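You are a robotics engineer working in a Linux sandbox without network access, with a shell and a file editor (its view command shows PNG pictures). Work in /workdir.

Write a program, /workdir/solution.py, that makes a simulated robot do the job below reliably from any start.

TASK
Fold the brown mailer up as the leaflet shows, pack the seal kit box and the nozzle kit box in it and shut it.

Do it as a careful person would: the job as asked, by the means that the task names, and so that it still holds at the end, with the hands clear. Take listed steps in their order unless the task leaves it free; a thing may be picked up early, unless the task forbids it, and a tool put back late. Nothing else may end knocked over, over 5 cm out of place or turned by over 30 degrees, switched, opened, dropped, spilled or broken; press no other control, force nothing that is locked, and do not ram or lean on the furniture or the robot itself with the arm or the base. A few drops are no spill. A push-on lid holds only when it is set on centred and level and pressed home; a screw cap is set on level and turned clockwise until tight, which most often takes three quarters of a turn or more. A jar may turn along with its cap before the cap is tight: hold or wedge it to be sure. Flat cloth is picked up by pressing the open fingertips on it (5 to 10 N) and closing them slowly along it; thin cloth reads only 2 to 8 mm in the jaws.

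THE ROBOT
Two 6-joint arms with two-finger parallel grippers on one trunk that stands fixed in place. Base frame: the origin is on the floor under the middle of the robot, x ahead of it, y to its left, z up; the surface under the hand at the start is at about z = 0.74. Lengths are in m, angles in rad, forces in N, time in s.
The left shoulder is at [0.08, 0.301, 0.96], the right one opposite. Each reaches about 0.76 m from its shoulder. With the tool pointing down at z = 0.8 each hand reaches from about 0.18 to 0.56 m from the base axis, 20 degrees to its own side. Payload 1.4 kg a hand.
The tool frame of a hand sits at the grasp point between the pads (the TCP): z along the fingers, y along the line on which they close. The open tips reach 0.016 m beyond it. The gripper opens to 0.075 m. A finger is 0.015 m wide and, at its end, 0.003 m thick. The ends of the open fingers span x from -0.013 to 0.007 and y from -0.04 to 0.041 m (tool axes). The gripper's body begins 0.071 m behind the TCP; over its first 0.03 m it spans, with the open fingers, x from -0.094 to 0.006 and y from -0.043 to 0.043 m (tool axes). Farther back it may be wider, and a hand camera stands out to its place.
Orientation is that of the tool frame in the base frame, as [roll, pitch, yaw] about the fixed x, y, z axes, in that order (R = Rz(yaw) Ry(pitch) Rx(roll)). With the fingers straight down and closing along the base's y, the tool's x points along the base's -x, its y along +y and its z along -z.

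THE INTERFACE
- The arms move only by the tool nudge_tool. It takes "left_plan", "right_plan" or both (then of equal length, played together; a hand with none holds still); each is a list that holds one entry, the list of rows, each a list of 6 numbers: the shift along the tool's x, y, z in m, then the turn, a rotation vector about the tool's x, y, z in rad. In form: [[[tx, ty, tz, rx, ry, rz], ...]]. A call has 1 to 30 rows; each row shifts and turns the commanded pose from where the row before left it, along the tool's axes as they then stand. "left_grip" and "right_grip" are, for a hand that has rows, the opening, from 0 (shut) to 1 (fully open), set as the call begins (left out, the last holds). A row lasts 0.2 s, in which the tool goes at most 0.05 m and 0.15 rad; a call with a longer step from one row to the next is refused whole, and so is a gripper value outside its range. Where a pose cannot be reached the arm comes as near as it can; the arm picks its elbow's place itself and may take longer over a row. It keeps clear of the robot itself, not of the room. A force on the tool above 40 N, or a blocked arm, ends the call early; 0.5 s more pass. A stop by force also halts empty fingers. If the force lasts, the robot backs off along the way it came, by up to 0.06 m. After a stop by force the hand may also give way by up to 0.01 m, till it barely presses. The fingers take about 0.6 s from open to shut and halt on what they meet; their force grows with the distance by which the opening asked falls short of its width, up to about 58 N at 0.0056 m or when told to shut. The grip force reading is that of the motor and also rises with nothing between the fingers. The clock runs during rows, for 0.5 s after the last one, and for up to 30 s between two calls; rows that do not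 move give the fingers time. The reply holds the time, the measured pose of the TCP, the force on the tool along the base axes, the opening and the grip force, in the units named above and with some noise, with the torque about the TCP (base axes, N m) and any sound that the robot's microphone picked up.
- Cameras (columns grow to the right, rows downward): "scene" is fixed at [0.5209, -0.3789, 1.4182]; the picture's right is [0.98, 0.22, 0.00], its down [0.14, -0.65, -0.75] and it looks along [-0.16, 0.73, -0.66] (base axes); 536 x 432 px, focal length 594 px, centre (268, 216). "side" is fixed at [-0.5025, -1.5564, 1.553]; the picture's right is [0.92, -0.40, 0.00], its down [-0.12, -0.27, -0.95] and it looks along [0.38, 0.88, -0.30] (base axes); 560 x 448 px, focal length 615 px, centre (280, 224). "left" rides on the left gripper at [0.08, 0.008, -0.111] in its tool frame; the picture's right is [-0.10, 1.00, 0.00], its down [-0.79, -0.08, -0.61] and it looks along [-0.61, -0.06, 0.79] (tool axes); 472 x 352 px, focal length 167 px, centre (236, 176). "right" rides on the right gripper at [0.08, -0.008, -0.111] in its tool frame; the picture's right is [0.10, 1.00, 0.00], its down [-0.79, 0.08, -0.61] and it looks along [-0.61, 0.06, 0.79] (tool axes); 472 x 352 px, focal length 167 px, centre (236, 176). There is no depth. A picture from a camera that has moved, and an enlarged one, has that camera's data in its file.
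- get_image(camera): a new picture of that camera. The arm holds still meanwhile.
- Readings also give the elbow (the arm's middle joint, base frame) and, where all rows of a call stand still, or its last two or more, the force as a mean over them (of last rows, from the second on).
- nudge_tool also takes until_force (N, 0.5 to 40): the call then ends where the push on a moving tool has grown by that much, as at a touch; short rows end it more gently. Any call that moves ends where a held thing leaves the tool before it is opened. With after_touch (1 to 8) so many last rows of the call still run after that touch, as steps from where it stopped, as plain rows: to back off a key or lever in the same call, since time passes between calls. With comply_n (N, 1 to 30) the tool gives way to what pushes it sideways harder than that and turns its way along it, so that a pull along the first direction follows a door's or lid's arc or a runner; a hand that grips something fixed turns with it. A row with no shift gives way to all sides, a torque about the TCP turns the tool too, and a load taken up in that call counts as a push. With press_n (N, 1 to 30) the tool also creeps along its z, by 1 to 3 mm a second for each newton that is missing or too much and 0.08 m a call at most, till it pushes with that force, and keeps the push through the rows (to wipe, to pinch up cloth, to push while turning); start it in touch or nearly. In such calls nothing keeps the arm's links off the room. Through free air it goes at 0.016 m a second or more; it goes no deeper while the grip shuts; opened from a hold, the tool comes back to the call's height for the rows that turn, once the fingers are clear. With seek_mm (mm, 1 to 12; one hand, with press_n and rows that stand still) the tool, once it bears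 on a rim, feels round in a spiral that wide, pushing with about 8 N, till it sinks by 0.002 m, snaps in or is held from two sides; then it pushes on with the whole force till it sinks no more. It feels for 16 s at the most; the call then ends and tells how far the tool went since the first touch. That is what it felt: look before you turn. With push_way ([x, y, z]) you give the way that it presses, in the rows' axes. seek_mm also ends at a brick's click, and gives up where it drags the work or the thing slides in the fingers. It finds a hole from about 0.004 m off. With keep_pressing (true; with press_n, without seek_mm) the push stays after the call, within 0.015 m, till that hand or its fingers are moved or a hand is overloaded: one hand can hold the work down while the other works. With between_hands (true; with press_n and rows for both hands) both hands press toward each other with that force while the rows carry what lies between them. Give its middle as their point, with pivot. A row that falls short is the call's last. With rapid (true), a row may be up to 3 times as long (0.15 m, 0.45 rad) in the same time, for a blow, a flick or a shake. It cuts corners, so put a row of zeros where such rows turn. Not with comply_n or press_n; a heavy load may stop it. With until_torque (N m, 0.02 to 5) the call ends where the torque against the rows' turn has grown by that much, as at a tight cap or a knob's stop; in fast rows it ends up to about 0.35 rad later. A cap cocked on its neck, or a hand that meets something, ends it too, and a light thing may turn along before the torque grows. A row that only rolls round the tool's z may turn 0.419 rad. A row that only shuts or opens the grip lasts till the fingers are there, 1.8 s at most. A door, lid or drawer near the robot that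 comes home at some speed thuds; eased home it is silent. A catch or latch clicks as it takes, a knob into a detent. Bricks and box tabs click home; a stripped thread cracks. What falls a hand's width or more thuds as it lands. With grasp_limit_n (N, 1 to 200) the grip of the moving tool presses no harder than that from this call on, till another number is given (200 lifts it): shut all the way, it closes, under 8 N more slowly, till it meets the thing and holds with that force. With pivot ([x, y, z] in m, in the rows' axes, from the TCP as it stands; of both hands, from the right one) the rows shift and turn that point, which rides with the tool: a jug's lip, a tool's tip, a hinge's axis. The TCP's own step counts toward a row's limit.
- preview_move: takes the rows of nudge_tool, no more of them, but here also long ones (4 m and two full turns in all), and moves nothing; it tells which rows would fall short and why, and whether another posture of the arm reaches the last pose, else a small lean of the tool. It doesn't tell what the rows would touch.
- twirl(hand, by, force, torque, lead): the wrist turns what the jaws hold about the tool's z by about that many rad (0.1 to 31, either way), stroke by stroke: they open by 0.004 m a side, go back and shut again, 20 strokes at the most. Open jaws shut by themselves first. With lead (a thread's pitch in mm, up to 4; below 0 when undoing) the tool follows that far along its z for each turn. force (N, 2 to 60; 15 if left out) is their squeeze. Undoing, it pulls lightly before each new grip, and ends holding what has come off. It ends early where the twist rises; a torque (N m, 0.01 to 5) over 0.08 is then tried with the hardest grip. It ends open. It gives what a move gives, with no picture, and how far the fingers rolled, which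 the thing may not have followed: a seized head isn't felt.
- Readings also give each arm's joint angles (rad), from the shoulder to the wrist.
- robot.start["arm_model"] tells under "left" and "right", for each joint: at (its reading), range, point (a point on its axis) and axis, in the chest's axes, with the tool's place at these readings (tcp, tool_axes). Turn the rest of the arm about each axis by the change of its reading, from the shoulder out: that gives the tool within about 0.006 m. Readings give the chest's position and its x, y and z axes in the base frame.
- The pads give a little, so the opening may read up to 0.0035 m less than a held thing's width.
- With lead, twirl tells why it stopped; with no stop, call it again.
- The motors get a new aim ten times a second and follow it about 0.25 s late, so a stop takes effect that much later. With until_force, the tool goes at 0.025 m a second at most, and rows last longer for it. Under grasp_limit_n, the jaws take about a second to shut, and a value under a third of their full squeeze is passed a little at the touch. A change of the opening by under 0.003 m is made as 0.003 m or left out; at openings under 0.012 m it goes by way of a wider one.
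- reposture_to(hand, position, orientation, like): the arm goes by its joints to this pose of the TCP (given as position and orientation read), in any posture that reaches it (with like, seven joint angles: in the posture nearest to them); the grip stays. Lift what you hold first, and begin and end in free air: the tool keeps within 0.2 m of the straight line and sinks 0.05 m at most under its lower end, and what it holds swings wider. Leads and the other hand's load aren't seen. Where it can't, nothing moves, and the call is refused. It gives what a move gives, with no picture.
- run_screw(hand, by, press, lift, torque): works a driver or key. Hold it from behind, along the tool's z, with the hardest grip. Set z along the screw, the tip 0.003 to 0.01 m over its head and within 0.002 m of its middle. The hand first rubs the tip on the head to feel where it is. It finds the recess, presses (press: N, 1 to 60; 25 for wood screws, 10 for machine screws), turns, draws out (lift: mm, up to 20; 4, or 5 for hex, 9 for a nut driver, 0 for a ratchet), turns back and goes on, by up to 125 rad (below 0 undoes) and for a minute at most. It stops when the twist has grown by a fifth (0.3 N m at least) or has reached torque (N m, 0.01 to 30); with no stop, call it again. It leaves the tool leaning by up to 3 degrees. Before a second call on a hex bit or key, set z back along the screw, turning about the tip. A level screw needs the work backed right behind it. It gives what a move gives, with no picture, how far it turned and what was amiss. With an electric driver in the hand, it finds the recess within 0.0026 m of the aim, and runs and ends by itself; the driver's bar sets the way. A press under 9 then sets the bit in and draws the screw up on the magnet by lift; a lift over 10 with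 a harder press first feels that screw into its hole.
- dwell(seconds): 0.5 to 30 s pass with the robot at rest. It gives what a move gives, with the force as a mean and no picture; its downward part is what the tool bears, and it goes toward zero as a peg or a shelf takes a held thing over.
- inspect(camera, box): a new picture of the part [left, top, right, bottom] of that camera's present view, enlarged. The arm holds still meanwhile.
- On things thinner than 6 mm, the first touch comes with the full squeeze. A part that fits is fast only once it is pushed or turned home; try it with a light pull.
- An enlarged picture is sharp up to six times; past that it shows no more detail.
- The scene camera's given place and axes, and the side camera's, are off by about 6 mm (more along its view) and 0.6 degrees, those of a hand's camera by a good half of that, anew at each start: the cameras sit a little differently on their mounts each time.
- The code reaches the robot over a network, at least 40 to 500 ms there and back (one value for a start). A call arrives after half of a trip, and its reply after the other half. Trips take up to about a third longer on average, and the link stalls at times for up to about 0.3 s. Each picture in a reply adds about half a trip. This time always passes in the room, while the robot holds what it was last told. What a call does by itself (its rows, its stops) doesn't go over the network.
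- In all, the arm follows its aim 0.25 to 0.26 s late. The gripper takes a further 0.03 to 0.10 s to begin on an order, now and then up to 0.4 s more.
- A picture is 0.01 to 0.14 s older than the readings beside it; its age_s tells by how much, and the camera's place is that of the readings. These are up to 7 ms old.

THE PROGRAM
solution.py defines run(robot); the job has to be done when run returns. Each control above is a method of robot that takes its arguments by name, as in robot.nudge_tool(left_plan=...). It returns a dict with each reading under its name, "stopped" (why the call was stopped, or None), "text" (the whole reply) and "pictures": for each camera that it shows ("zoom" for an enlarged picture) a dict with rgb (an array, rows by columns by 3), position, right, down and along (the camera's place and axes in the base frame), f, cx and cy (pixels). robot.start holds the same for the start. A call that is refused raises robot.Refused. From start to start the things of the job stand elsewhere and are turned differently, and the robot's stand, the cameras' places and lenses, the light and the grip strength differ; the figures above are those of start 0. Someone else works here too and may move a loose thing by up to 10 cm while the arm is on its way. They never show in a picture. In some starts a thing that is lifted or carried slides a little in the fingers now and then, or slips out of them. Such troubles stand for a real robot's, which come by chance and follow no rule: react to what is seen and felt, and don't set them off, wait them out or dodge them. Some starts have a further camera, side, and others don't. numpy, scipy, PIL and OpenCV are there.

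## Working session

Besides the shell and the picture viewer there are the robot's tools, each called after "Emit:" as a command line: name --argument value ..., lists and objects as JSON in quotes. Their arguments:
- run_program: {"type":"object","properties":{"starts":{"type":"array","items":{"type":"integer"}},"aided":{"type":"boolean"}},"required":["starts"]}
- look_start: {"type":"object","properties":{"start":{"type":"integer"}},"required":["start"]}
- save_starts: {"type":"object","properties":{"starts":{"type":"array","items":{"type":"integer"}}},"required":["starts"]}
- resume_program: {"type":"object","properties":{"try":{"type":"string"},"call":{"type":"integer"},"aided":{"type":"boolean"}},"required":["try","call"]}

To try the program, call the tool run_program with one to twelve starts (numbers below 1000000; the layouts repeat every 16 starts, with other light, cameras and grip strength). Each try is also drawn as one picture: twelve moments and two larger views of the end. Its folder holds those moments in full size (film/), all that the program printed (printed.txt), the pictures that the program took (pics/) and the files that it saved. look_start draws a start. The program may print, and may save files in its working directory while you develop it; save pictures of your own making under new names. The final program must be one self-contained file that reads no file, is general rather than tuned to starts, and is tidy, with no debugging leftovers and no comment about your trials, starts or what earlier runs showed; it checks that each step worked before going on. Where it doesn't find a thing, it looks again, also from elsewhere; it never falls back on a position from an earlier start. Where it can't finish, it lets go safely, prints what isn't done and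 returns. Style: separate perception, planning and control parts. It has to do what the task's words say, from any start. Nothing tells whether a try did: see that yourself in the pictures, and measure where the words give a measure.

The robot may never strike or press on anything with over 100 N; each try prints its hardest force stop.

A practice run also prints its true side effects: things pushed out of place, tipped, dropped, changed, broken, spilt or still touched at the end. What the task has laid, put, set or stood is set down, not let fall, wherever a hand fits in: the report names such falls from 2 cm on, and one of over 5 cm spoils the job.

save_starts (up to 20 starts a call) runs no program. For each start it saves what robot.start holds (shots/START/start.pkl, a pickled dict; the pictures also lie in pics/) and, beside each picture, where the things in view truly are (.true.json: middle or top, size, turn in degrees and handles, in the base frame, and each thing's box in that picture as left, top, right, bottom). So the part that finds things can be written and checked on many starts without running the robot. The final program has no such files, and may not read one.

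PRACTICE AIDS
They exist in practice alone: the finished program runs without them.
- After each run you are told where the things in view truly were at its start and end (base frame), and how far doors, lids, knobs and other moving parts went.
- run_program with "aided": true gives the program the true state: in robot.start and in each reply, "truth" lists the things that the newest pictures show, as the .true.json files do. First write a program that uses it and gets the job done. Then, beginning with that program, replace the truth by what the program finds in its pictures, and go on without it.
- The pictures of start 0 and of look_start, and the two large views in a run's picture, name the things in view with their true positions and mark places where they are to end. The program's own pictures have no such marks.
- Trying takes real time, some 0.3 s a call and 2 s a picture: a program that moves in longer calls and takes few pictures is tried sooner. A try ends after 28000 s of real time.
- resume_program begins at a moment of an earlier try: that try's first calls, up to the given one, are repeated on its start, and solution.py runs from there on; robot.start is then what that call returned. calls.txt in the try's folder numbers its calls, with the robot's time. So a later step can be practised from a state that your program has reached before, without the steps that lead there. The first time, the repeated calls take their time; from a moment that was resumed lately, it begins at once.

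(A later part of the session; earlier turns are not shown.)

```bash
cd /workdir && cat p/a_base.py p/b_arm.py p/c_mailer.py w/lib.py
```

```text
"""Fold the brown mailer, pack the two kit boxes in it and shut it.

Parts: geometry (arms, mailer), perception, planning, control, and the job itself.
Lengths are in mm and angles in degrees, except for joint angles (rad) and at the robot's interface.
A pose is a 4x4 matrix. A hand's pose has the tool's axes and sits midway between the fingertips.
"""
import itertools
from dataclasses import dataclass, field, replace

import cv2
import numpy as np
from scipy.ndimage import map_coordinates
from scipy.optimize import least_squares
from scipy.spatial import ConvexHull
from scipy.spatial.transform import Rotation

HANDS = ("left", "right")
OTHER = {"left": "right", "right": "left"}
X, Y, Z = np.eye(3)
TABLE_Z = 740.0


class Trouble(Exception):
    """A step of the job cannot be done or did not work."""


# ======================================================================================
# Geometry: poses and solids
# ======================================================================================

def vec(*values):
    return np.array(values, float)


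def unit(v):
    v = np.asarray(v, float)
    return v / np.linalg.norm(v)


def sin(degrees):
    return np.sin(np.radians(degrees))


def cos(degrees):
    return np.cos(np.radians(degrees))


def wrap(degrees, period=360):
    return (degrees + period / 2) % period - period / 2


def cross(a, b):
    return vec(a[1] * b[2] - a[2] * b[1], a[2] * b[0] - a[0] * b[2], a[0] * b[1] - a[1] * b[0])


def rot_x(rad):
    c, s = np.cos(rad), np.sin(rad)
    return np.array([[1, 0, 0], [0, c, -s], [0, s, c]])


def rot_y(rad):
    c, s = np.cos(rad), np.sin(rad)
    return np.array([[c, 0, s], [0, 1, 0], [-s, 0, c]])


def rot_z(rad):
    c, s = np.cos(rad), np.sin(rad)
    return np.array([[c, -s, 0], [s, c, 0], [0, 0, 1]])


def from_rotvec(v):
    return cv2.Rodrigues(np.asarray(v, float))[0]


def to_rotvec(matrix):
    return Rotation.from_matrix(matrix).as_rotvec()


def turn(axis, degrees):
    return from_rotvec(unit(axis) * np.radians(degrees))


def pose(point=(0, 0, 0), axes=np.eye(3)):
    result = np.eye(4)
    result[:3, :3], result[:3, 3] = axes, point
    return result


def inverse(p):
    return pose(-p[:3, :3].T @ p[:3, 3], p[:3, :3].T)


def apply(p, points):
    return np.asarray(points, float) @ p[:3, :3].T + p[:3, 3]


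def on_table(x, y, yaw):
    return pose((x, y, TABLE_Z), rot_z(np.radians(yaw)))


def yaw_of(p):
    return np.degrees(np.arctan2(p[1, 0], p[0, 0]))


def blend(a, b, t):
    swing = to_rotvec(a[:3, :3].T @ b[:3, :3])
    return pose(a[:3, 3] + t * (b[:3, 3] - a[:3, 3]), a[:3, :3] @ from_rotvec(t * swing))


def apart(a, b):
    """Distance (mm) and angle (degrees) between two poses."""
    cosine = (np.sum(a[:3, :3] * b[:3, :3]) - 1) / 2
    return np.linalg.norm(a[:3, 3] - b[:3, 3]), np.degrees(np.arccos(np.clip(cosine, -1, 1)))


def along_edges(corners, step, closed=True):
    """Points on a polygon's edges, at most `step` apart."""
    corners = np.asarray(corners, float)
    ends = np.roll(corners, -1, 0) if closed else corners[1:]
    return np.vstack([np.linspace(a, b, int(np.linalg.norm(b - a) / step) + 1, endpoint=False)
                      for a, b in zip(corners, ends)])


def block(low, high):
    return np.array(list(itertools.product(*zip(low, high))), float)


def rod(start, end, radius):
    start, end = vec(*start), vec(*end)
    u = unit(cross(end - start, vec(1, 0, 0) if abs(unit(end - start)[0]) < .8 else Y))
    v = cross(unit(end - start), u)
    ring = np.array([u * cos(a) + v * sin(a) for a in np.arange(22.5, 360, 45)]) * radius * 1.05
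    return np.vstack([start + ring, end + ring])


class Solid:
    """A union of convex pieces: gives distances to points, and points on its own edges."""

    def __init__(self, pieces, step=18):
        planes, points = [], []
        for corners in pieces:
            hull = ConvexHull(corners)
            planes.append(np.unique(hull.equations.round(5), axis=0))
            points.append(corners[hull.vertices])
            for face, (simplex, neighbours) in enumerate(zip(hull.simplices, hull.neighbors)):
                for k, other in enumerate(neighbours):
                    if other > face and hull.equations[face, :3] @ hull.equations[other, :3] < .999:
                        points.append(along_edges(corners[np.delete(simplex, k)], step, False)[1:])
        most = max(map(len, planes))
        self.planes = np.array([np.resize(p, (most, 4)) for p in planes], np.float32).transpose(1, 0, 2)
        self.points = np.vstack(points)

    def distances(self, points):
        """Signed distance of each point; next to an edge it comes out somewhat low."""
        flat = self.planes.reshape(-1, 4)
        d = flat[:, :3] @ points.T.astype(np.float32) + flat[:, 3:]
        return d.reshape(*self.planes.shape[:2], -1).max(0).min(0)

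    def distance(self, points):
        return float(self.distances(points).min()) if len(points) else np.inf


# ======================================================================================
# Geometry: the arms
# ======================================================================================

SHOULDER = {"left": vec(60, 300, 960), "right": vec(60, -300, 960)}
MIRROR = {"left": -1, "right": 1}
UPPER_ARM, FOREARM, WRIST_DROP = 264.0, vec(245, 0, 60), 74.0
TCP_TO_TIP = 16.0
TIP_TO_WRIST = vec(-44, 0, -166.3 - TCP_TO_TIP)
TOOL_DOWN = np.diag([-1.0, 1.0, -1.0])
JOINT_LOW = vec(-2.583, -1.535, .035, -1.535, .035, -2.059)
JOINT_HIGH = vec(3.019, 2.059, 3.054, 1.535, 3.106, 2.059)
JOINT_STIFFNESS = vec(80, 80, 80, 10, 10, 10) * 1000      # N mm / rad
FULL_OPENING = 75.0


def links(hand, q):
    """Poses of the upper arm, the forearm, the wrist and the hand at joint angles q."""
    s = MIRROR[hand]
    swing = rot_z(s * q[0])
    upper = pose(SHOULDER[hand] + 20 * swing[:, 0], swing @ rot_y(q[1]))
    fore = pose(upper[:3, 3] + UPPER_ARM * upper[:3, 2], swing @ rot_y(q[1] + q[2] - np.pi / 2))
    pitch = swing @ rot_y(q[1] + q[2] + q[3] - np.pi)
    wrist = pose(apply(fore, FOREARM) - WRIST_DROP * pitch[:, 2], pitch)
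    axes = pitch @ rot_x(-s * (q[4] - np.pi / 2)) @ rot_z(-s * q[5]) @ TOOL_DOWN
    return upper, fore, wrist, pose(wrist[:3, 3] - axes @ TIP_TO_WRIST, axes)


def forward(hand, q):
    return links(hand, q)[3]


def solve(hand, target):
    """Joint angles for a hand pose, and their margin to the limits (rad; below 0: out of reach)."""
    s = MIRROR[hand]
    w = apply(target, TIP_TO_WRIST) - SHOULDER[hand]
    swing = np.arctan2(w[1], w[0])
    m = rot_z(-swing) @ target[:3, :3] @ TOOL_DOWN
    lean, pitch, roll = -np.arcsin(np.clip(m[1, 2], -1, 1)), np.arctan2(m[0, 2], m[2, 2]), np.arctan2(m[1, 0], m[1, 1])
    out, up = np.hypot(w[0], w[1]) - 20 + WRIST_DROP * np.sin(pitch), w[2] + WRIST_DROP * np.cos(pitch)
    span, fore = np.hypot(out, up), np.linalg.norm(FOREARM)
    bend = np.arccos(np.clip((span ** 2 - UPPER_ARM ** 2 - fore ** 2) / (2 * UPPER_ARM * fore), -1, 1))
    q1 = np.arctan2(out, up) - np.arctan2(fore * np.sin(bend), UPPER_ARM + fore * np.cos(bend))
    q2 = bend + np.arctan2(FOREARM[2], FOREARM[0])
    q = vec(s * swing, q1, q2, pitch + np.pi - q1 - q2, np.pi / 2 - s * lean, -s * roll)
    return q, min((q - JOINT_LOW).min(), (JOINT_HIGH - q).min(), (UPPER_ARM + fore - span) / 100)


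def joint_axes(hand, q):
    """Directions of the six joint axes, a point on each, and the hand's pose."""
    s = MIRROR[hand]
    upper, fore, wrist, tool = links(hand, q)
    side = upper[:3, 1]
    axes = np.array([s * Z, side, side, side, -s * wrist[:3, 0], s * tool[:3, 2]])
    points = np.array([SHOULDER[hand], upper[:3, 3], fore[:3, 3], apply(fore, FOREARM), wrist[:3, 3], wrist[:3, 3]])
    return axes, points, tool


def give(hand, q, force):
    """How far the soft joints yield when the fingertips exert this force."""
    axes, points, tool = joint_axes(hand, q)
    return np.cross(axes, tool[:3, 3] - points) @ force / JOINT_STIFFNESS


def gravity_torque(hand, q):
    axes, o, tool = joint_axes(hand, q)
    masses = [(1.2, (o[1] + o[2]) / 2, 2), (1.0, (o[2] + o[3]) / 2, 3), (.45, (o[3] + o[4]) / 2, 4),
              (.4, o[4], 5), (.7, apply(tool, (-40, 0, -106)), 6)]
    torque = np.zeros(6)
    for mass, centre, carried_by in masses:
        lever = (centre - o[:carried_by]) / 1000
        torque[:carried_by] += 9.81 * mass * (lever[:, 0] * axes[:carried_by, 1] - lever[:, 1] * axes[:carried_by, 0])
    return torque


def finger_pieces():
    """A finger, its pad in the plane y = 0 and its back toward +y."""
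    def slab(outline):
        thickness = np.interp([-z for _, z in outline], [0, 31, 82], [2.3, 7.5, 21])
        return np.array([(x, y, z) for (x, z), t in zip(outline, thickness) for y in (0, t)])
    return [slab([(6.3, 0), (-6, 0), (-31, -31), (6.3, -31)]),
            slab([(6.3, -31), (-31, -31), (-63, -63), (-63, -87), (6.3, -87)]),
            slab([(-63, -63), (-94, -73), (-94, -87), (-63, -87)])]


def palm_pieces(hand):
    y = -8 * MIRROR[hand]
    return [block((-94, -43, -117), (6, 43, -87)), rod((-44, 0, -116), (-44, 0, -211), 29),
            block((-94, -10, -146), (-73, 10, -116)), block((72, y - 14, -150), (102, y + 14, -120)),
            block((-15, y - 5, -146), (80, y + 5, -130))]


FINGER = Solid(finger_pieces(), 8)
PALM = {hand: Solid(palm_pieces(hand)) for hand in HANDS}
WRIST = Solid([rod((8, 0, 0), (70, 0, 0), 29), block((20, -30, 0), (50, 30, 74)), rod((0, -35, 74), (0, 35, 74), 32)], 25)
FORE = Solid([rod((0, -40, 0), (0, 40, 0), 40), rod((30, 0, 58), (245, 0, 60), 30)], 30)
TRUNK = Solid([block((-100, -500, 795), (152, 500, 853))], 1000)


def hand_parts(hand, tool, opening):
    """The solids of a hand with their poses: two fingers and the palm."""
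    return [(FINGER, tool @ pose((0, opening / 2, 0))),
            (FINGER, tool @ pose((0, -opening / 2, 0), np.diag([1., -1, 1]))), (PALM[hand], tool)]


def arm_parts(hand, q, opening):
    _, fore, wrist, tool = links(hand, q)
    return hand_parts(hand, tool, opening) + [(WRIST, wrist), (FORE, fore)]


def parts_points(parts):
    return np.vstack([apply(place, solid.points) for solid, place in parts])


def parts_distance(parts, points):
    return min(solid.distance((points - place[:3, 3]) @ place[:3, :3]) for solid, place in parts)


# ======================================================================================
# Geometry: the mailer
# Its frame lies on the table under the middle of the floor panel: x to the right, y toward the lid.
# ======================================================================================

BOARD = 3.0
HALF_DEPTH, WALL_HEIGHT = 51.5, 63.1
EAR_X, OUTER_X, TOP_X, INNER_X, INNER_END = 85.0, 88.0, 151.3, 158.0, 218.4
LID_Y, WING_X, TUCK_Y, TUCK_END = 114.6, 76.5, 214.0, 271.0
SIDES = {"left": -1, "right": 1}


@dataclass
class Panel:
    """One stiff panel: its outline on the flat blank and the crease that joins it to its parent."""
    outline: np.ndarray
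    parent: str = None
    hinge: tuple = (0, 0)
    outward: tuple = (0, 1)

    def __post_init__(self):
        self.outline = np.array(self.outline, float)
        if cv2.contourArea(self.outline.astype(np.float32), True) < 0:
            self.outline = self.outline[::-1]
        self.axis = cross(vec(*self.outward, 0), Z)
        low, high = self.outline.min(0), self.outline.max(0)
        inner = [p for p in itertools.product(*(np.arange(a + 5, b, 10) for a, b in zip(low, high)))
                 if cv2.pointPolygonTest(self.outline.astype(np.float32), p, True) > 3]
        flat = np.vstack([along_edges(self.outline, 5), np.reshape(inner, (-1, 2))])
        self.points = np.c_[flat, np.full(len(flat), BOARD / 2)]

    def fold(self, angle):
        axes, pivot = turn(self.axis, angle), vec(*self.hinge, BOARD / 2)
        return pose(pivot - axes @ pivot, axes)


def symmetric(half):
    return half + [(-x, y) for x, y in reversed(half)]


def make_panels():
    notch = [(11, -LID_Y), (9.5, -109.1), (5.5, -105.1), (.1, -103.6)]
    panels = {
        "floor": Panel(symmetric([(OUTER_X, -HALF_DEPTH), (OUTER_X, HALF_DEPTH)])),
        "front": Panel(symmetric([(85.3, -HALF_DEPTH), (85.3, -LID_Y)] + notch), "floor", (0, -HALF_DEPTH), (0, -1)),
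        "back": Panel(symmetric([(85.3, HALF_DEPTH), (85.3, LID_Y), (77.5, LID_Y)]), "floor", (0, HALF_DEPTH)),
        "lid": Panel(symmetric([(77.5, LID_Y), (77.5, 117.6), (77.5, 208), (77.5, 214.5), (72.3, 214.5)]), "back", (0, LID_Y)),
        "tuck": Panel(symmetric([(72.3, 214.5), (72.3, 250), (70.6, 257.5), (66, 264.5), (58.8, 269.3),
                                 (51.5, TUCK_END)]), "lid", (0, TUCK_Y))}
    ear = vec((85.3, 54.7), (131.8, 54.7), (131.8, 96.5), (107, 111), (85.3, 112.3))
    wing = vec((77.5, 117.6), (84, 118.1), (92.5, 120.7), (103.7, 127.7), (113, 136), (121.8, 146.5),
               (130.6, 159.5), (130.6, 188.5), (77.5, 208))
    outer = vec((OUTER_X, -53), (TOP_X, -53), (TOP_X, -48.6), (TOP_X, 48.6), (TOP_X, 53), (OUTER_X, 53))
    top = vec((TOP_X, -48.6), (INNER_X, -48.3), (INNER_X, 48.3), (TOP_X, 48.6))
    inner = vec((INNER_X, -48.3), (INNER_END, -45.6), (INNER_END, -10.5), (221.2, -8), (221.2, 8),
                (INNER_END, 10.5), (INNER_END, 45.6), (INNER_X, 48.3))
    for side, s in SIDES.items():
        for name, outline, parent, hinge_x in [
                ("front ear", ear * (1, -1), "front", EAR_X), ("back ear", ear, "back", EAR_X),
                ("wing", wing, "lid", WING_X), ("outer", outer, "floor", OUTER_X),
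                ("top", top, side + " outer", TOP_X), ("inner", inner, side + " top", INNER_X)]:
            panels[f"{side} {name}"] = Panel(outline * (s, 1), parent, (s * hinge_x, 0), (s, 0))
    return panels


PANELS = make_panels()


def panel_poses(angles):
    """Where each panel of the flat blank has gone at these crease angles, in the mailer's frame."""
    poses = {"floor": np.eye(4)}
    for name, panel in PANELS.items():
        if panel.parent:
            angle = angles.get(name, 0)
            poses[name] = poses[panel.parent] @ panel.fold(angle) if angle else poses[panel.parent]
    return poses


def card_points(angles, names=PANELS):
    poses = panel_poses(angles)
    return np.vstack([apply(poses[name], PANELS[name].points) for name in names])
import glob
for f in sorted(glob.glob('/workdir/p/[a-z]_*.py')): exec(compile(open(f).read(),f,'exec'))
np.set_printoptions(precision=1,suppress=True,linewidth=200)
```

```bash
cd /workdir && cat src/kin.py src/vis0.py src/cal.py src/rig.py src/x6.py src/x7.py w/e1.py w/truth.py
```

```text
import numpy as np
from scipy.spatial.transform import Rotation as Rot
SH={'left':np.array([.06,.3,.96]),'right':np.array([.06,-.3,.96])}
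WT=np.array([-.044,0,-.1663])
L1=.264; L2=np.hypot(.245,.06); A2=np.arctan2(.06,.245)
LO=np.array([-2.583,-1.535,.035,-1.535,.035,-2.059]); HI=np.array([3.019,2.059,3.054,1.535,3.106,2.059])
def Rx(a): c,s=np.cos(a),np.sin(a); return np.array([[1,0,0],[0,c,-s],[0,s,c]])
def Ry(a): c,s=np.cos(a),np.sin(a); return np.array([[c,0,s],[0,1,0],[-s,0,c]])
def Rz(a): c,s=np.cos(a),np.sin(a); return np.array([[c,-s,0],[s,c,0],[0,0,1]])
R0=np.diag([-1.,1,-1])
def fk(h,q):
    s=1 if h=='right' else -1
    A=Rz(s*q[0]); p=SH[h]+A@[.02,0,0]; pts=[p]
    p=p+A@Ry(q[1])@[0,0,L1]; pts.append(p)
    p=p+A@Ry(q[1]+q[2]-np.pi/2)@[.245,0,.06]; pts.append(p)
    B=A@Ry(q[1]+q[2]+q[3]-np.pi); p=p+B@[0,0,-.074]; pts.append(p)
    R=B@Rx(-s*(q[4]-np.pi/2))@Rz(-s*q[5])@R0
    return p-R@WT,R,np.array(pts)
def ik(h,p,R):
    s=1 if h=='right' else -1
    W=p+R@WT-SH[h]; a=np.arctan2(W[1],W[0])
    M=Rz(-a)@R@R0   # = Ry(b)Rx(c)Rz(d)
    c=-np.arcsin(np.clip(M[1,2],-1,1)); b=np.arctan2(M[0,2],M[2,2]); d=np.arctan2(M[1,0],M[1,1])
    r=np.hypot(W[0],W[1])-.02+.074*np.sin(b); z=W[2]+.074*np.cos(b)
    D=np.hypot(r,z); k=(D*D-L1*L1-L2*L2)/(2*L1*L2)
    e=np.arccos(np.clip(k,-1,1))
    q1=np.arctan2(r,z)-np.arctan2(L2*np.sin(e),L1+L2*np.cos(e)); q2=e+A2
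    q=np.array([s*a,q1,q2,b+np.pi-q1-q2,np.pi/2-s*c,-s*d])
    return q,min((q-LO).min(),(HI-q).min(),(L1+L2-D)*10)
if __name__=='__main__':
    import pickle
    np.set_printoptions(precision=4,suppress=True)
    for i in (0,3,12):
        s=pickle.load(open(f'/workdir/shots/{i}/start.pkl','rb'))
        for h in SH:
            q=np.delete(s['arm_model'][h]['at'],2); p,R,_=fk(h,q)
            print(p-s[h+'_position'],Rot.from_matrix(R.T@Rot.from_euler('xyz',s[h+'_orientation']).as_matrix()).as_rotvec(),ik(h,p,R)[0]-q)
import cv2
from scipy.optimize import least_squares
from scipy.ndimage import map_coordinates
TZ=.74
HALF=np.array([(0,271),(51.5,271),(58.8,269.3),(66,264.5),(70.6,257.5),(72.3,250),(72.3,214.5),(77.5,214.5),(77.5,208),
 (130.6,188.5),(130.6,159.5),(121.8,146.5),(113,136),(103.7,127.7),(92.5,120.7),(84,118.1),(77.5,117.6),(77.5,114.6),(85.3,114.6),(85.3,112.3),
 (107,111),(131.8,96.5),(131.8,58.7),(128,54.7),(131,53),(151.5,53),(151.5,48.6),(218.4,45.6),(218.4,10.5),(221.2,8),(221.2,-8),(218.4,-10.5),
 (218.4,-45.6),(151.5,-48.6),(151.5,-53),(131,-53),(128,-54.7),(131.8,-58.7),(131.8,-96.5),(107,-111),(85.3,-112.3),(85.3,-114.6),(11,-114.6),
 (9.5,-109.1),(5.5,-105.1),(0,-103.6)])/1000
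OUTLINE=np.vstack([HALF,HALF[-2:0:-1]*[-1,1]])
class Cam:
    def __init__(s,p):
        s.rgb=p['rgb']; s.f=p['f']; s.c=np.array([p['cx'],p['cy']])-.5; s.p=np.array(p['position'],float)
        U,_,V=np.linalg.svd(np.c_[p['right'],p['down'],p['along']]); s.R=U@V
    def proj(s,P,p=None,R=None):
        d=(P-(s.p if p is None else p))@(s.R if R is None else R)
        return s.c+s.f*d[...,:2]/np.maximum(d[...,2:],1e-3)
def samples(poly,step=.005):
    P=[];T=[]
    for a,b in zip(poly,np.roll(poly,-1,0)):
        L=np.linalg.norm(b-a)
        if L<.006: continue
        n=max(1,int((L-.003)/step))
        for t in (.0015+(np.arange(n)+.5)/n*(L-.003)): P.append(a+(b-a)*t/L);T.append((b-a)/L)
    return np.array(P),np.array(T)
def fit_flat(cam,M,Mp,ranges=(24,16,10,6,4,3,3)):
    """camera pose from the flat blank at pose (M, Mp)."""
    S,T=samples(OUTLINE); P=np.c_[S,np.full(len(S),.003)]@M.T+Mp; T=np.c_[T,0*T[:,0]]@M.T
    im=cam.rgb.astype('f4'); F=cv2.GaussianBlur(im[...,0]-im[...,2],(0,0),.6); G=im.sum(2)
    H,W=F.shape; p,R=cam.p.copy(),cam.R.copy()
    for rg in ranges:
        u=cam.proj(P,p,R); t=cam.proj(P+T*1e-4,p,R)-u; t/=np.linalg.norm(t,axis=1)[:,None]+1e-12; n=np.c_[t[:,1],-t[:,0]]
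        k=np.arange(-rg-2,rg+2.1,.5); q=u[:,None]+k[:,None]*n[:,None]
        v=map_coordinates(F,[q[...,1],q[...,0]],order=1,mode='nearest')
        g=v[:,:-4]-v[:,4:]; kk=k[2:-2]; g=g*((v[:,4:]<5)&(v[:,:-4]>10))
        i=np.clip((g*np.exp(-.5*(kk/rg)**2)).argmax(1),2,len(kk)-3); a=np.arange(len(u))
        gg=(v[:,:-4]-v[:,4:]); w=np.stack([np.maximum(gg[a,i+j],0)**2 for j in range(-2,3)],1)+1e-9
        d=kk[i]+(w@np.arange(-2,3)*.5)/w.sum(1)
        o=u+(d+3)[:,None]*n
        ok=(g[a,i]>20)&(u[:,0]>3)&(u[:,0]<W-4)&(u[:,1]>3)&(u[:,1]<H-4)&(map_coordinates(F,[o[:,1],o[:,0]],order=1)<-12)&((P-p)@R[:,2]>.02)
        tg=(u+d[:,None]*n)[ok]
        def res(x):
            return np.r_[((cam.proj(P[ok],p+x[:3],Rot.from_rotvec(x[3:]).as_matrix()@R)-tg)*n[ok]).sum(1),(p+x[:3]-cam.p)/.02]
        r=least_squares(res,np.zeros(6),loss='cauchy',f_scale=max(.5,rg/6),x_scale=.01)
        p=p+r.x[:3];R=Rot.from_rotvec(r.x[3:]).as_matrix()@R
    return p,R,int(ok.sum()),float(np.median(abs(r.fun)))
def grav(h,q):
    s=1 if h=='right' else -1
    p,R,pts=fk(h,q); A=Rz(s*q[0]); B=A@Ry(q[1]+q[2]+q[3]-np.pi)
    ax=np.array([[0,0,s],A[:,1],A[:,1],A[:,1],-s*B[:,0],s*R[:,2]])
    o=np.array([SH[h],pts[0],pts[1],pts[2],pts[3],pts[3]])
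    t=np.zeros(6)
    for m,c,k in [(1.2,(o[1]+o[2])/2,2),(1.0,(o[2]+o[3])/2,3),(.45,(o[3]+o[4])/2,4),(.4,o[4],5),(.7,p+R@[-.04,0,-.09],6)]:
        t[:k]+=(np.cross(c-o[:k],[0,0,-9.81*m])*ax[:k]).sum(1)
    return t
PRI=np.r_[[.05]*6,[.012]*3,[.015]*2,[.002]*2,[.001,.001,.003,.004],[.0015]*2,[.004]*3,[.006]*3]
MEAN=np.r_[[0]*6,[0]*3,0,-.012,-.0017,-.002,.0005,0,.004,.003,.002,.001,[0]*6]
HYS=np.array([.0018,.0006,.0006,.0006,.001,0])
class Model:
    def __init__(s,h): s.h=h; s.x=MEAN.copy(); s.tip=np.zeros(3)
    def true(s,q,x=None,t=None,mv=0):
        x=s.x if x is None else x; h=s.h; t=grav(h,q) if t is None else t
        q=q+x[:6]-HYS*mv; q[1:5]+=x[13:17]*(t[1:5]-[7,5,0,0]); q[3:5]+=x[17:19]*np.tanh(t[3:5]/.03)
        g=1 if h=='right' else -1
        A=Rx(x[9])@Ry(x[10])@Rz(g*q[0])
        B=A@Ry(q[1]+q[2]+q[3]-np.pi)
        p=SH[h]+x[6:9]+A@([.02,0,0]+Ry(q[1])@[0,0,L1+x[11]]+Ry(q[1]+q[2]-np.pi/2)@[.245+x[12],0,.06])+B@[0,0,-.074]
        R=B@Rx(-g*(q[4]-np.pi/2))@Rz(-g*q[5])@R0
        return p-R@(WT-s.tip),R
    def cam(s,q,x=None,t=None,mv=0):
        x=s.x if x is None else x; p,R=s.true(q,x,t,mv)
        return p+R@(s.cp+x[19:22]-s.tip),R@s.cR@Rot.from_rotvec(x[22:25]).as_matrix()
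    def fit(s,obs):
        """obs: (q, mv, cam p, cam R)"""
        T=[grav(s.h,o[0]) for o in obs]; tip=s.cR.T@-s.cp
        def res(v):
            r=[]
            for (q,mv,P,R),t in zip(obs,T):
                a,A=s.cam(q,MEAN+v*PRI,t,mv); r.append(np.r_[(a+A@tip-P-R@tip)*1000,Rot.from_matrix(A@R.T).as_rotvec()*200])
            return np.r_[np.ravel(r)/.6,v]
        r=least_squares(res,np.zeros(len(PRI))); s.x=MEAN+r.x*PRI
        return r.fun[:6*len(obs)].reshape(-1,6)*.6
    def command(s,p,R,F=np.zeros(3)):
        """pose to command for the true pose"""
        cp,cR=p.copy(),R.copy()
        for _ in range(4):
            q,m=ik(s.h,cp,cR)
            a,A=s.true(q); b,B,_=fk(s.h,q); cp=b+p-a; cR=R@A.T@B
        if F.any():
            cp,cR,_=fk(s.h,q+jac(s.h,q).T@F/KP)
        return cp,cR,m
KP=np.array([80,80,80,10,10,10.])
def jac(h,q):
    s=1 if h=='right' else -1
    p,R,pts=fk(h,q); A=Rz(s*q[0]); B=A@Ry(q[1]+q[2]+q[3]-np.pi)
    ax=np.array([[0,0,s],A[:,1],A[:,1],A[:,1],-s*B[:,0],s*R[:,2]])
    o=np.array([SH[h],pts[0],pts[1],pts[2],pts[3],pts[3]])
    return np.cross(ax,p+R[:,2]*.014-o).T
import pickle,base64,zlib
np.set_printoptions(precision=1,suppress=True,linewidth=200)
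LOG=open('log.txt','w')
def log(*a): print(*a,file=LOG,flush=True)
def unit(v): v=np.array(v,float); return v/np.linalg.norm(v)
def sind(a): return np.sin(np.radians(a))
def cosd(a): return np.cos(np.radians(a))
TIP=.016
def axes(z,x):
    z=unit(z); x=unit(np.array(x,float)-z*(z@x)); return np.c_[x,np.cross(z,x),z]
def lerp(a,b,t):
    rv=Rot.from_matrix(a[1].T@b[1]).as_rotvec()
    return a[0]+(b[0]-a[0])*t,a[1]@Rot.from_rotvec(rv*t).as_matrix(),(a[2] if len(a)>2 else 0)*(1-t)+(b[2] if len(b)>2 else np.zeros(3))*t
class Rig:
    def __init__(s,robot,st=None):
        s.robot=robot; s.r=robot.start; s.n=0; s.k=0
        if st: s.__dict__.update(st); s.k=0; return
        s.m={h:Model(h) for h in SH}; s.cmd={h:s.read(h) for h in SH}; s.goal={}
    def save(s,name):
        pickle.dump({k:v for k,v in s.__dict__.items() if k not in('robot','r','cams')}|{'m':{h:m.__dict__ for h,m in s.m.items()}},open(name+'.st','wb')); log('SAVED',name,'call',s.n)
    def call(s,name,**k):
        r=getattr(s.robot,name)(**k); s.n+=1
        if 'left_position' in r: s.r=r
        return r
    def read(s,h): return np.array(s.r[h+'_position']),Rot.from_euler('xyz',s.r[h+'_orientation']).as_matrix()
    def q(s,h): return ik(h,*s.read(h))[0]
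    def true(s,h): return s.m[h].true(s.q(h))
    def P(s,tip,z,x,F=(0,0,0),off=(0,0,0)):
        R=s.M@axes(z,x); return s.Mp+s.M@np.array(tip,float)/1000-R@(np.array(off)/1000+[0,0,TIP]),R,s.M@np.array(F,float)
    def tip(s,h):
        p,R=s.true(h); return (p+R[:,2]*TIP-s.Mp)@s.M*1000
    def move(s,left=None,right=None,v=.03,w=.14,hold=0,grip={},**kw):
        paths={h:p for h,p in(('left',left),('right',right)) if p is not None}
        N=max(len(p) for p in paths.values()); out={h:[] for h in paths}
        cur={h:s.goal.get(h) or s.true(h) for h in paths}
        for i in range(N):
            nx={h:p[min(i,len(p)-1)] for h,p in paths.items()}
            n=max(max(np.linalg.norm(nx[h][0]-cur[h][0])/v,Rot.from_matrix(cur[h][1].T@nx[h][1]).magnitude()/w,np.linalg.norm(lerp(cur[h],nx[h],1)[2]-lerp(cur[h],nx[h],0)[2])/4) for h in paths); n=max(1,int(np.ceil(n)))
            for j in range(n):
                for h in paths:
                    cp,cR,m=s.m[h].command(*lerp(cur[h],nx[h],(j+1)/n))
                    if m<0: log('UNREACHABLE',h,i,ik(h,cp,cR)[0]); raise RuntimeError('reach')
                    out[h].append((cp,cR))
            cur=nx
        for h in paths: out[h]+=[out[h][-1]]*hold
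        T=len(out[h])
        for a in range(0,T,30):
            k=dict(kw)
            for h in paths:
                rows=[]
                for cp,cR in out[h][a:a+30]:
                    p0,Ra=s.cmd[h]; rv=Rot.from_matrix(Ra.T@cR).as_rotvec(); d=Ra.T@(cp-p0)
                    rv*=min(1,.149/(np.linalg.norm(rv)+1e-12)); d*=min(1,.049/(np.linalg.norm(d)+1e-12))
                    rows.append([*map(float,d),*map(float,rv)]); s.cmd[h]=(p0+Ra@d,Ra@Rot.from_rotvec(rv).as_matrix())
                k[h+'_plan']=[rows]
                if h in grip and a==0: k[h+'_grip']=grip[h]
            r=s.call('nudge_tool',**k)
            extra=[l for l in r['text'].split('\n') if not l.startswith(('time','left_','right_','chest','stops so')) and 'joints allow' not in l]
            if extra: log('   !',extra)
            if r['stopped'] or 'out of reach' in r['text']:
                for h in paths: s.cmd[h]=s.read(h); s.goal[h]=None
                if 'out of reach' in r['text']: raise RuntimeError('short')
                return r
        s.goal.update(cur); return r
    def info(s,lab=''):
        log(f'[{s.n}]',lab,*[f"{h[0].upper()} {s.tip(h)} F{np.array(s.r[h+'_contact_force'])@s.M} w{s.r[h+'_gripper_width']*1000:.1f}" for h in SH if s.goal.get(h,0)!=0])
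    def snap(s,lab,cams=('scene','side'),c=(0,30,40),half=.2):
        s.info(lab); ang={}
        for cam in cams:
            if cam in SH: r=s.call('get_image',camera=cam); im=r['pictures'][cam]['rgb']
            else:
                C=s.cams[cam]; P=s.Mp+s.M@np.array(c)/1000; u=C.proj(P); hw=C.f*half/np.linalg.norm(P-C.p); H,W=C.rgb.shape[:2]
                r=s.call('inspect',camera=cam,box=[int(max(0,u[0]-hw)),int(max(0,u[1]-hw*.8)),int(min(W,u[0]+hw)),int(min(H,u[1]+hw*.8))]); im=r['pictures']['zoom']['rgb']
            im=cv2.resize(im,(480,384),interpolation=cv2.INTER_AREA); cv2.putText(im,f'{s.n} {lab}',(4,18),0,.6,(255,255,0),2)
            cv2.imwrite(f's{s.k:03d}.png',im[...,::-1]); s.k+=1
            for t in r.get('truth',[]):
                if 'now' in t: ang[''.join(w[0] for w in t['name'].split()[2:])]=t['now']
                if t['name']=='brown mailer': ang['M']=(*np.round((np.array(t['centre'])-s.Mp)@s.M*1000).tolist(),t['yaw'],t['tilt'])
        log('      ',' '.join(f'{k}={v}' for k,v in ang.items() if k=='M' or abs(v)>.9))
def run(robot):
    g=setup(robot)
    try: main(g,g.P)
    except RuntimeError as e: log('ABORT',e); g.snap('abort')
def setup(robot):
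    if STATE:
        st=pickle.loads(zlib.decompress(base64.b64decode(STATE))); ms={}
        for h,d in st['m'].items(): ms[h]=Model(h); ms[h].__dict__.update(d)
        st['m']=ms; g=Rig(robot,st); g.cams={k:Cam(p) for k,p in g.pics.items()}; return g
    g=Rig(robot)
    for h in SH: g.m[h].x,g.m[h].cp,g.m[h].cR=map(np.array,MODELS[h])
    t=[t for t in robot.start['truth'] if t['name']=='brown mailer'][0]
    g.M=Rz(np.radians(t['yaw'])); g.Mp=np.r_[t['centre'][:2],TZ]
    g.pics={k:{**p,'rgb':np.zeros(p['rgb'].shape[:2],bool)} for k,p in robot.start['pictures'].items()}
    g.cams={k:Cam(p) for k,p in g.pics.items()}
    return g
def boxd(P,lo,hi):
    d=np.maximum(lo-P,P-hi); return np.linalg.norm(np.maximum(d,0),axis=1)+np.minimum(d.max(1),0)
def cloud(h,pose,w):
    A=arm_pts(h,pose[0],pose[1],w); return np.vstack([A[k][::3] for k in('f','b','c','w','fo')])
def holder(g,h,spots,path,w=.06,ow=0.,extra=None):
    """best two-tip press pose clear of the other arm's path"""
    o='left' if h=='right' else 'right'
    C=np.vstack([cloud(o,p,ow) for p in path]+([extra] if extra is not None else [])); T=cKDTree(C); best=(-9,)
    for sp in spots:
        for az in range(0,360,20):
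            for lean in(-25,0,15,30):
                X=np.array([cosd(az),sind(az),0]); Z=-X*sind(lean)+[0,0,-cosd(lean)]
                p=g.P((*sp,3+6*abs(sind(lean))),Z,X); m=g.m[h].command(*p[:2])[2]
                if m<.12: continue
                c=cloud(h,p,w); d=min(T.query(c,distance_upper_bound=.08)[0].min(),.06,boxd(c,np.array([-.1,-.5,.6]),np.array([.15,.5,.853])).min())+min(m,.4)*.02-abs(lean)*1e-4
                if d>best[0]: best=(d,sp,az,lean,Z,X)
    log('holder',best[:4]); _,sp,_,lean,Z,X=best
    return lambda z=0,F=0: g.P((*sp,3+6*abs(sind(lean))+z),Z,X,(0,0,-F))
def hold(g,h,H,F=15,w=.8,z=100):
    g.move(**{h:[H(z),H(12)]},grip={h:w}); g.move(**{h:[H(0)]},v=.005); g.move(**{h:[H(0,F)]},hold=1)
def seen(g):
    r=g.call('get_image',camera='side')
    for t in r['truth']:
        if t['name']=='brown mailer': g.M=Rz(np.radians(t['yaw'])); g.Mp=np.r_[t['centre'][:2],TZ]
def rot(axis,deg): return Rot.from_rotvec(np.radians(deg)*unit(axis)).as_matrix()
def lift(g,h,edge,out,L,ang,pitch=0,flip=0,F=14,N=5,wait=6,lab='lift',gap=5,watch=0):
    """one-hand pinch: edge point (x,y), outward direction, flap length"""
    o=np.r_[unit(out),0]; ax=np.cross(o,[0,0,1]); e=np.r_[edge,3.]
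    def H(s,z,a,w,F=0):
        X0=ax*flip; Rp=rot(np.cross([0,0,1],X0),pitch); Ra=rot(ax,a)
        Z=Ra@Rp@[0,0,-1]; X=Ra@Rp@X0; R=axes(Z,X); sg=-np.sign(R[:,1]@o)
        return g.P(e-o*s+[0,0,z],Z,X,(0,0,-F),off=(6*np.sign(pitch),sg*w/2,0))
    s0=75-gap; s1=L+(s0-L)*.5
    best=(-9,)
    for flip in ((1,-1) if flip==0 else (flip,)):
        for pitch in range(-35,36,5):
            ps=[H(s0,60,0,75),H(s0,0,0,75),H(s1,0,ang,60,F),H(s1+10,25,ang*.8,75)]
            m=min(g.m[h].command(*p)[2] for p in ps)
            if m>0:
                for p in ps:
                    A=arm_pts(h,p[0],p[1],.075); c=np.vstack([A[k] for k in 'bcw']); m=min(m,(c[:,2].min()-.745)*10,(boxd(c,np.array([-.1,-.5,.6]),np.array([.15,.5,.853])).min()-.012)*10)
            m=min(m,.15)-abs(pitch)*.002
            if m>best[0]: best=(m,flip,pitch)
    log('lift choice',best); _,flip,pitch=best
    g.move(**{h:[H(s0,60,-2,75),H(s0,10,-2.3,75)]},grip={h:1},grasp_limit_n=200)
    g.move(**{h:[H(s0,0,-2.3,75)]},v=.005); g.move(**{h:[H(s0,0,-2.3,75,F)]})
    g.move(**{h:[H(s1,0,-2.3,s1,F)]},hold=7,grip={h:0},grasp_limit_n=N); g.info('pinched')
    if watch:
        sg=-np.sign((g.M.T@H(0,0,0,0)[1][:,1])@o)
        for a in np.linspace(0,ang,watch):
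            g.move(**{h:[H(s1,0,a,s1-(s1-L)*a/70-a/15,F)]},w=.07,hold=0)
            g.snap(f"a{a:.0f} g{g.r[h+'_grasp_force']}",('side',),c=e-o*L*(1-cosd(a))+[0,0,L*sind(a)],half=.025)
    else: g.move(**{h:[H(s1,0,a,s1-(s1-L)*a/70-a/15,F) for a in np.linspace(0,ang,5)[1:]]},w=.07,hold=1)
    g.snap(lab,('side',),c=e-o*L*.4+[0,0,20],half=.09)
    if wait: g.call('dwell',seconds=wait)
    g.move(**{h:[H(s1,0,ang,75,F/2)]},hold=2,grip={h:1},grasp_limit_n=200)
    g.move(**{h:[H(s1+10,25,ang*.8,75),H(s1,80,0,75)]}); g.snap('rel',('side',),c=e-o*L*.4+[0,0,20],half=.12)
def main(g,P):
    X=(0,-1,0); y0=20
    def Z(a): return (-sind(a),0,-cosd(a))
    c=(80,y0,30)
    def S(l): g.snap(l,('side',),c=c,half=.14)
    XL=(-1,0,0)
    g.move(right=[P((200,y0,6),Z(40),X),P((180,y0,10),Z(40),X)],v=.008)
    def A(th,r=50,F=0): return P((78+r*cosd(th)+4*sind(th),y0,1.5+r*sind(th)-3*cosd(th)),Z(np.interp(th,[90,160],[55,0])),X,(0,0,-F))
    g.move(right=[P((150,y0,12),Z(55),X),A(30)],v=.008)
    th0=30
    for th,t,lo in ((105,0,35),(105,0,35),(105,0,35),(105,10,35),(105,30,35),(105,90,35),(105,0,35),(150,0,60),(150,0,60),(150,30,60),(150,90,60)):
        g.move(right=[A(t) for t in np.linspace(th0,th,6)],v=.02)
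        for i in range(0,t,30): g.call('dwell',seconds=min(t,30))
        th0=lo
        if t: S('max')
        g.move(right=[A(t) for t in np.linspace(th,th0,6)],v=.02); S(f'{th} {t}s rel')
    g.call('dwell',seconds=30);g.call('dwell',seconds=30); S('after 60')
def main(g,P):
    lift(g,'right',(100,111.4),(0,1),60,36,flip=1,gap=4,watch=7,N=9,F=22); seen(g); g.save('back')
    lift(g,'right',(218,-25),(1,0),66,36,watch=7,N=9,F=22); seen(g); g.save('left')
exec(open('/workdir/w/lib.py').read())
import time
print(len(FINGER.points),len(PALM['left'].points),len(WRIST.points),len(FORE.points),len(card_points({})),FINGER.planes.shape,PALM['left'].planes.shape)
def axes_of(lean,az,roll):
    # wrist lies toward azimuth az, lean from vertical; roll = azimuth of camera before leaning
    R=rot_z(np.radians(roll))@np.diag([1.,-1,-1]); return turn(vec(-sin(az),cos(az),0),lean)@R
for M in (on_table(389,-88,-99),on_table(400,-80,-120),on_table(410,-90,-140)):
  print(yaw_of(M))
  for th in (25,40,55,70,90):
    an={'back':th}; pts=card_points(an); Pb=panel_poses(an)['back']; res=[]
    for x,r in ((78,58),(78,45)):
      tip=apply(Pb,(x,51.5+r,-5)); far=pts[np.linalg.norm(pts-tip,axis=1)>12]
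      for lean in range(0,81,10):
        for az in range(-90,136,15):
            for roll in range(0,360,20):
                T=pose(tip,axes_of(lean,az,roll)); q,m=solve('right',M@T)
                if m<.08: continue
                parts=hand_parts('right',T,0)
                if parts_points(parts[2:])[:,2].min()<6 or parts_points(parts[:2])[:,2].min()<2: continue
                res.append((round(parts_distance(parts,far),1),x,r,lean,az,roll))
    res.sort(reverse=True); print(th,res[:4])
import json,glob,pickle,numpy as np
def things(i):
    d={}
    for f in glob.glob(f'/workdir/shots/{i}/pics/*.true.json'):
        for t in json.load(open(f))['things']:
            n=t['name']
            if n in('port cap','inlet valve','outlet valve'): n=n+str(t.get('centre'))
            d[n]=t
    return d
if __name__=='__main__':
    for i in range(16):
        d=things(i)
        m=d['brown mailer'];s=d.get('seal kit box');n=d.get('nozzle kit box')
        print(i,'mailer',m['centre'],m['size'],m['yaw'],'inside',d['brown mailer inside']['size'],d['brown mailer inside']['top'],'| seal',s and (s['centre'],s['size'],s['yaw']),'| noz',n and (n['centre'],n['size'],n['yaw']))
    d=things(5)
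    for k,v in d.items(): print(v)
```

View /workdir/start0/pics/000_scene.png

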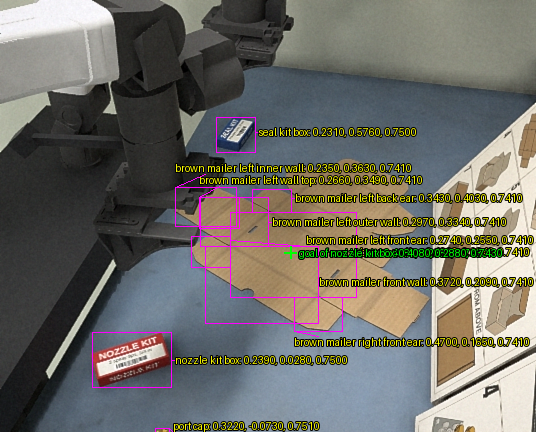

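```bash
cd /workdir && ls w runs runs/023_start9 pics shots/9 shots/9/pics; cat shots/9/pics/000_scene.true.json | head -120
```

```text
pics:

runs:
002_start9
003_start15
004_start9
005_start12
005_start8
005_start9
006_start9
007_start9
008_start9
009_start9
010_start9
011_start9
012_start9
013_start9
014_start9
015_start9
016_start9
017_start9
018_start9
019_start9
020_start9
021_start9
022_start9
023_start9

runs/023_start9:
back.st
calls.txt
film
film.png
left.st
log.txt
pics
printed.txt
s000.png
s001.png
s002.png
s003.png
s004.png
s005.png
s006.png
s007.png
s008.png
s009.png
s010.png
s011.png
s012.png
s013.png
s014.png
s015.png
s016.png
s017.png
solution.py

shots/9:
pics
start.pkl

shots/9/pics:
000_left.json
000_left.png
000_left.true.json
000_right.json
000_right.png
000_right.true.json
000_scene.json
000_scene.png
000_scene.true.json
000_side.json
000_side.png
000_side.true.json

w:
a.png
all_left.png
all_right.png
all_scene.png
all_side.png
b.png
cal.pkl
e1.py
geo.py
grip.py
k0.py
leaf.png
lib.py
models.pkl
ortho.png
ortho.py
ortho_raw.png
outline.py
prev.pkl
t1.py
t2.py
t3.py
t4.py
t5.py
t6.py
t7.py
t8.py
truth.py
{"time_s": 0.0, "things": [{"name": "brown mailer", "centre": [0.389, -0.088, 0.741], "size": [0.176, 0.103, 0.003], "yaw": -99.0, "tilt": 0, "foot_top_z": [0.74, 0.743], "box": [247, 230, 353, 317]}, {"name": "seal kit box", "centre": [0.572, 0.161, 0.75], "size": [0.085, 0.048, 0.02], "yaw": -174.0, "tilt": 0, "foot_top_z": [0.74, 0.76], "box": [112, 255, 162, 304]}, {"name": "brown mailer inside", "top": [0.393, -0.089, 0.743], "size": [0.132, 0.076], "yaw": -99.0}, {"name": "nozzle kit box", "centre": [0.255, -0.316, 0.75], "size": [0.095, 0.042, 0.02], "yaw": -52.0, "tilt": 0, "foot_top_z": [0.74, 0.76], "box": [419, 225, 447, 276]}, {"name":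 "brown mailer right wall top", "centre": [0.365, -0.241, 0.741], "moves": "turns", "axis": [-0.99, 0.16, 0.0], "pivot": [0.366, -0.238, 0.741], "now": -0.0, "shut_open": [90.0, 0.0], "box": [350, 216, 381, 254]}, {"name": "brown mailer right inner wall", "centre": [0.36, -0.275, 0.741], "handles": [[0.356, -0.298, 0.741]], "moves": "turns", "axis": [-0.99, 0.16, 0.0], "pivot": [0.365, -0.244, 0.741], "now": -0.0, "shut_open": [90.0, 0.0], "box": [352, 203, 405, 253]}, {"name": "brown mailer right front ear", "centre": [0.292, -0.182, 0.741], "handles": [[0.293, -0.199, 0.741]], "moves": "turns", "axis": [-0.99, 0.16, 0.0], "pivot": [0.293, -0.159, 0.741], "now": -0.0, "shut_open": [90.0, 0.0], "box": [353, 263, 385, 298]}, {"name": "brown mailer right outer wall", "centre": [0.371, -0.207, 0.741], "moves": "turns", "axis": [-0.99, 0.16, 0.0], "pivot": [0.376, -0.175, 0.741], "now": -0.0, "shut_open": [90.0, 0.0], "box": [323, 215, 380, 271]}, {"name": "brown mailer right back ear", "centre": [0.453, -0.207, 0.741], "handles": [[0.447, -0.223, 0.741]], "moves": "turns", "axis": [-0.99, 0.16, 0.0], "pivot": [0.459, -0.185, 0.741], "now": 0.0, "shut_open": [90.0, 0.0], "box": [306, 204, 339, 230]}, {"name": "brown mailer front wall", "centre": [0.308, -0.075, 0.741], "moves": "turns", "axis": [0.16, 0.99, 0.0], "pivot": [0.338, -0.08, 0.741], "now": 0.0, "shut_open": [90.0, 0.0], "box": [276, 272, 371, 345]}, {"name": "inlet valve", "centre": [0.182, -0.37, 0.753], "size": [0.02, 0.02, 0.026], "yaw": -135.0, "tilt": 0, "foot_top_z": [0.74, 0.766], "box": [474, 253, 487, 267]}, {"name": "inlet valve", "centre": [0.224, -0.412, 0.753], "size": [0.02, 0.02, 0.026], "yaw": -110.0, "tilt": 0, "foot_top_z": [0.74, 0.766], "box": [471, 226, 484, 239]}, {"name": "brown mailer back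 wall", "centre": [0.471, -0.101, 0.741], "moves": "turns", "axis": [-0.16, -0.99, 0.0], "pivot": [0.44, -0.096, 0.741], "now": -0.0, "shut_open": [90.0, 0.0], "box": [232, 207, 322, 271]}, {"name": "inlet valve", "centre": [0.267, -0.455, 0.753], "size": [0.02, 0.02, 0.026], "yaw": -85.0, "tilt": 0, "foot_top_z": [0.74, 0.766], "box": [468, 203, 479, 213]}, {"name": "brown mailer right lid wing", "centre": [0.536, -0.213, 0.741], "handles": [[0.542, -0.237, 0.741]], "moves": "turns", "axis": [-0.99, 0.16, 0.0], "pivot": [0.538, -0.19, 0.741], "now": 0.0, "shut_open": [90.0, 0.0], "box": [278, 172, 311, 208]}, {"name": "brown mailer left front ear", "centre": [0.325, 0.031, 0.741], "handles": [[0.332, 0.047, 0.741]], "moves": "turns", "axis": [0.99, -0.16, 0.0], "pivot": [0.32, 0.009, 0.741], "now": -0.0, "shut_open": [90.0, 0.0], "box": [256, 317, 293, 350]}]}
```

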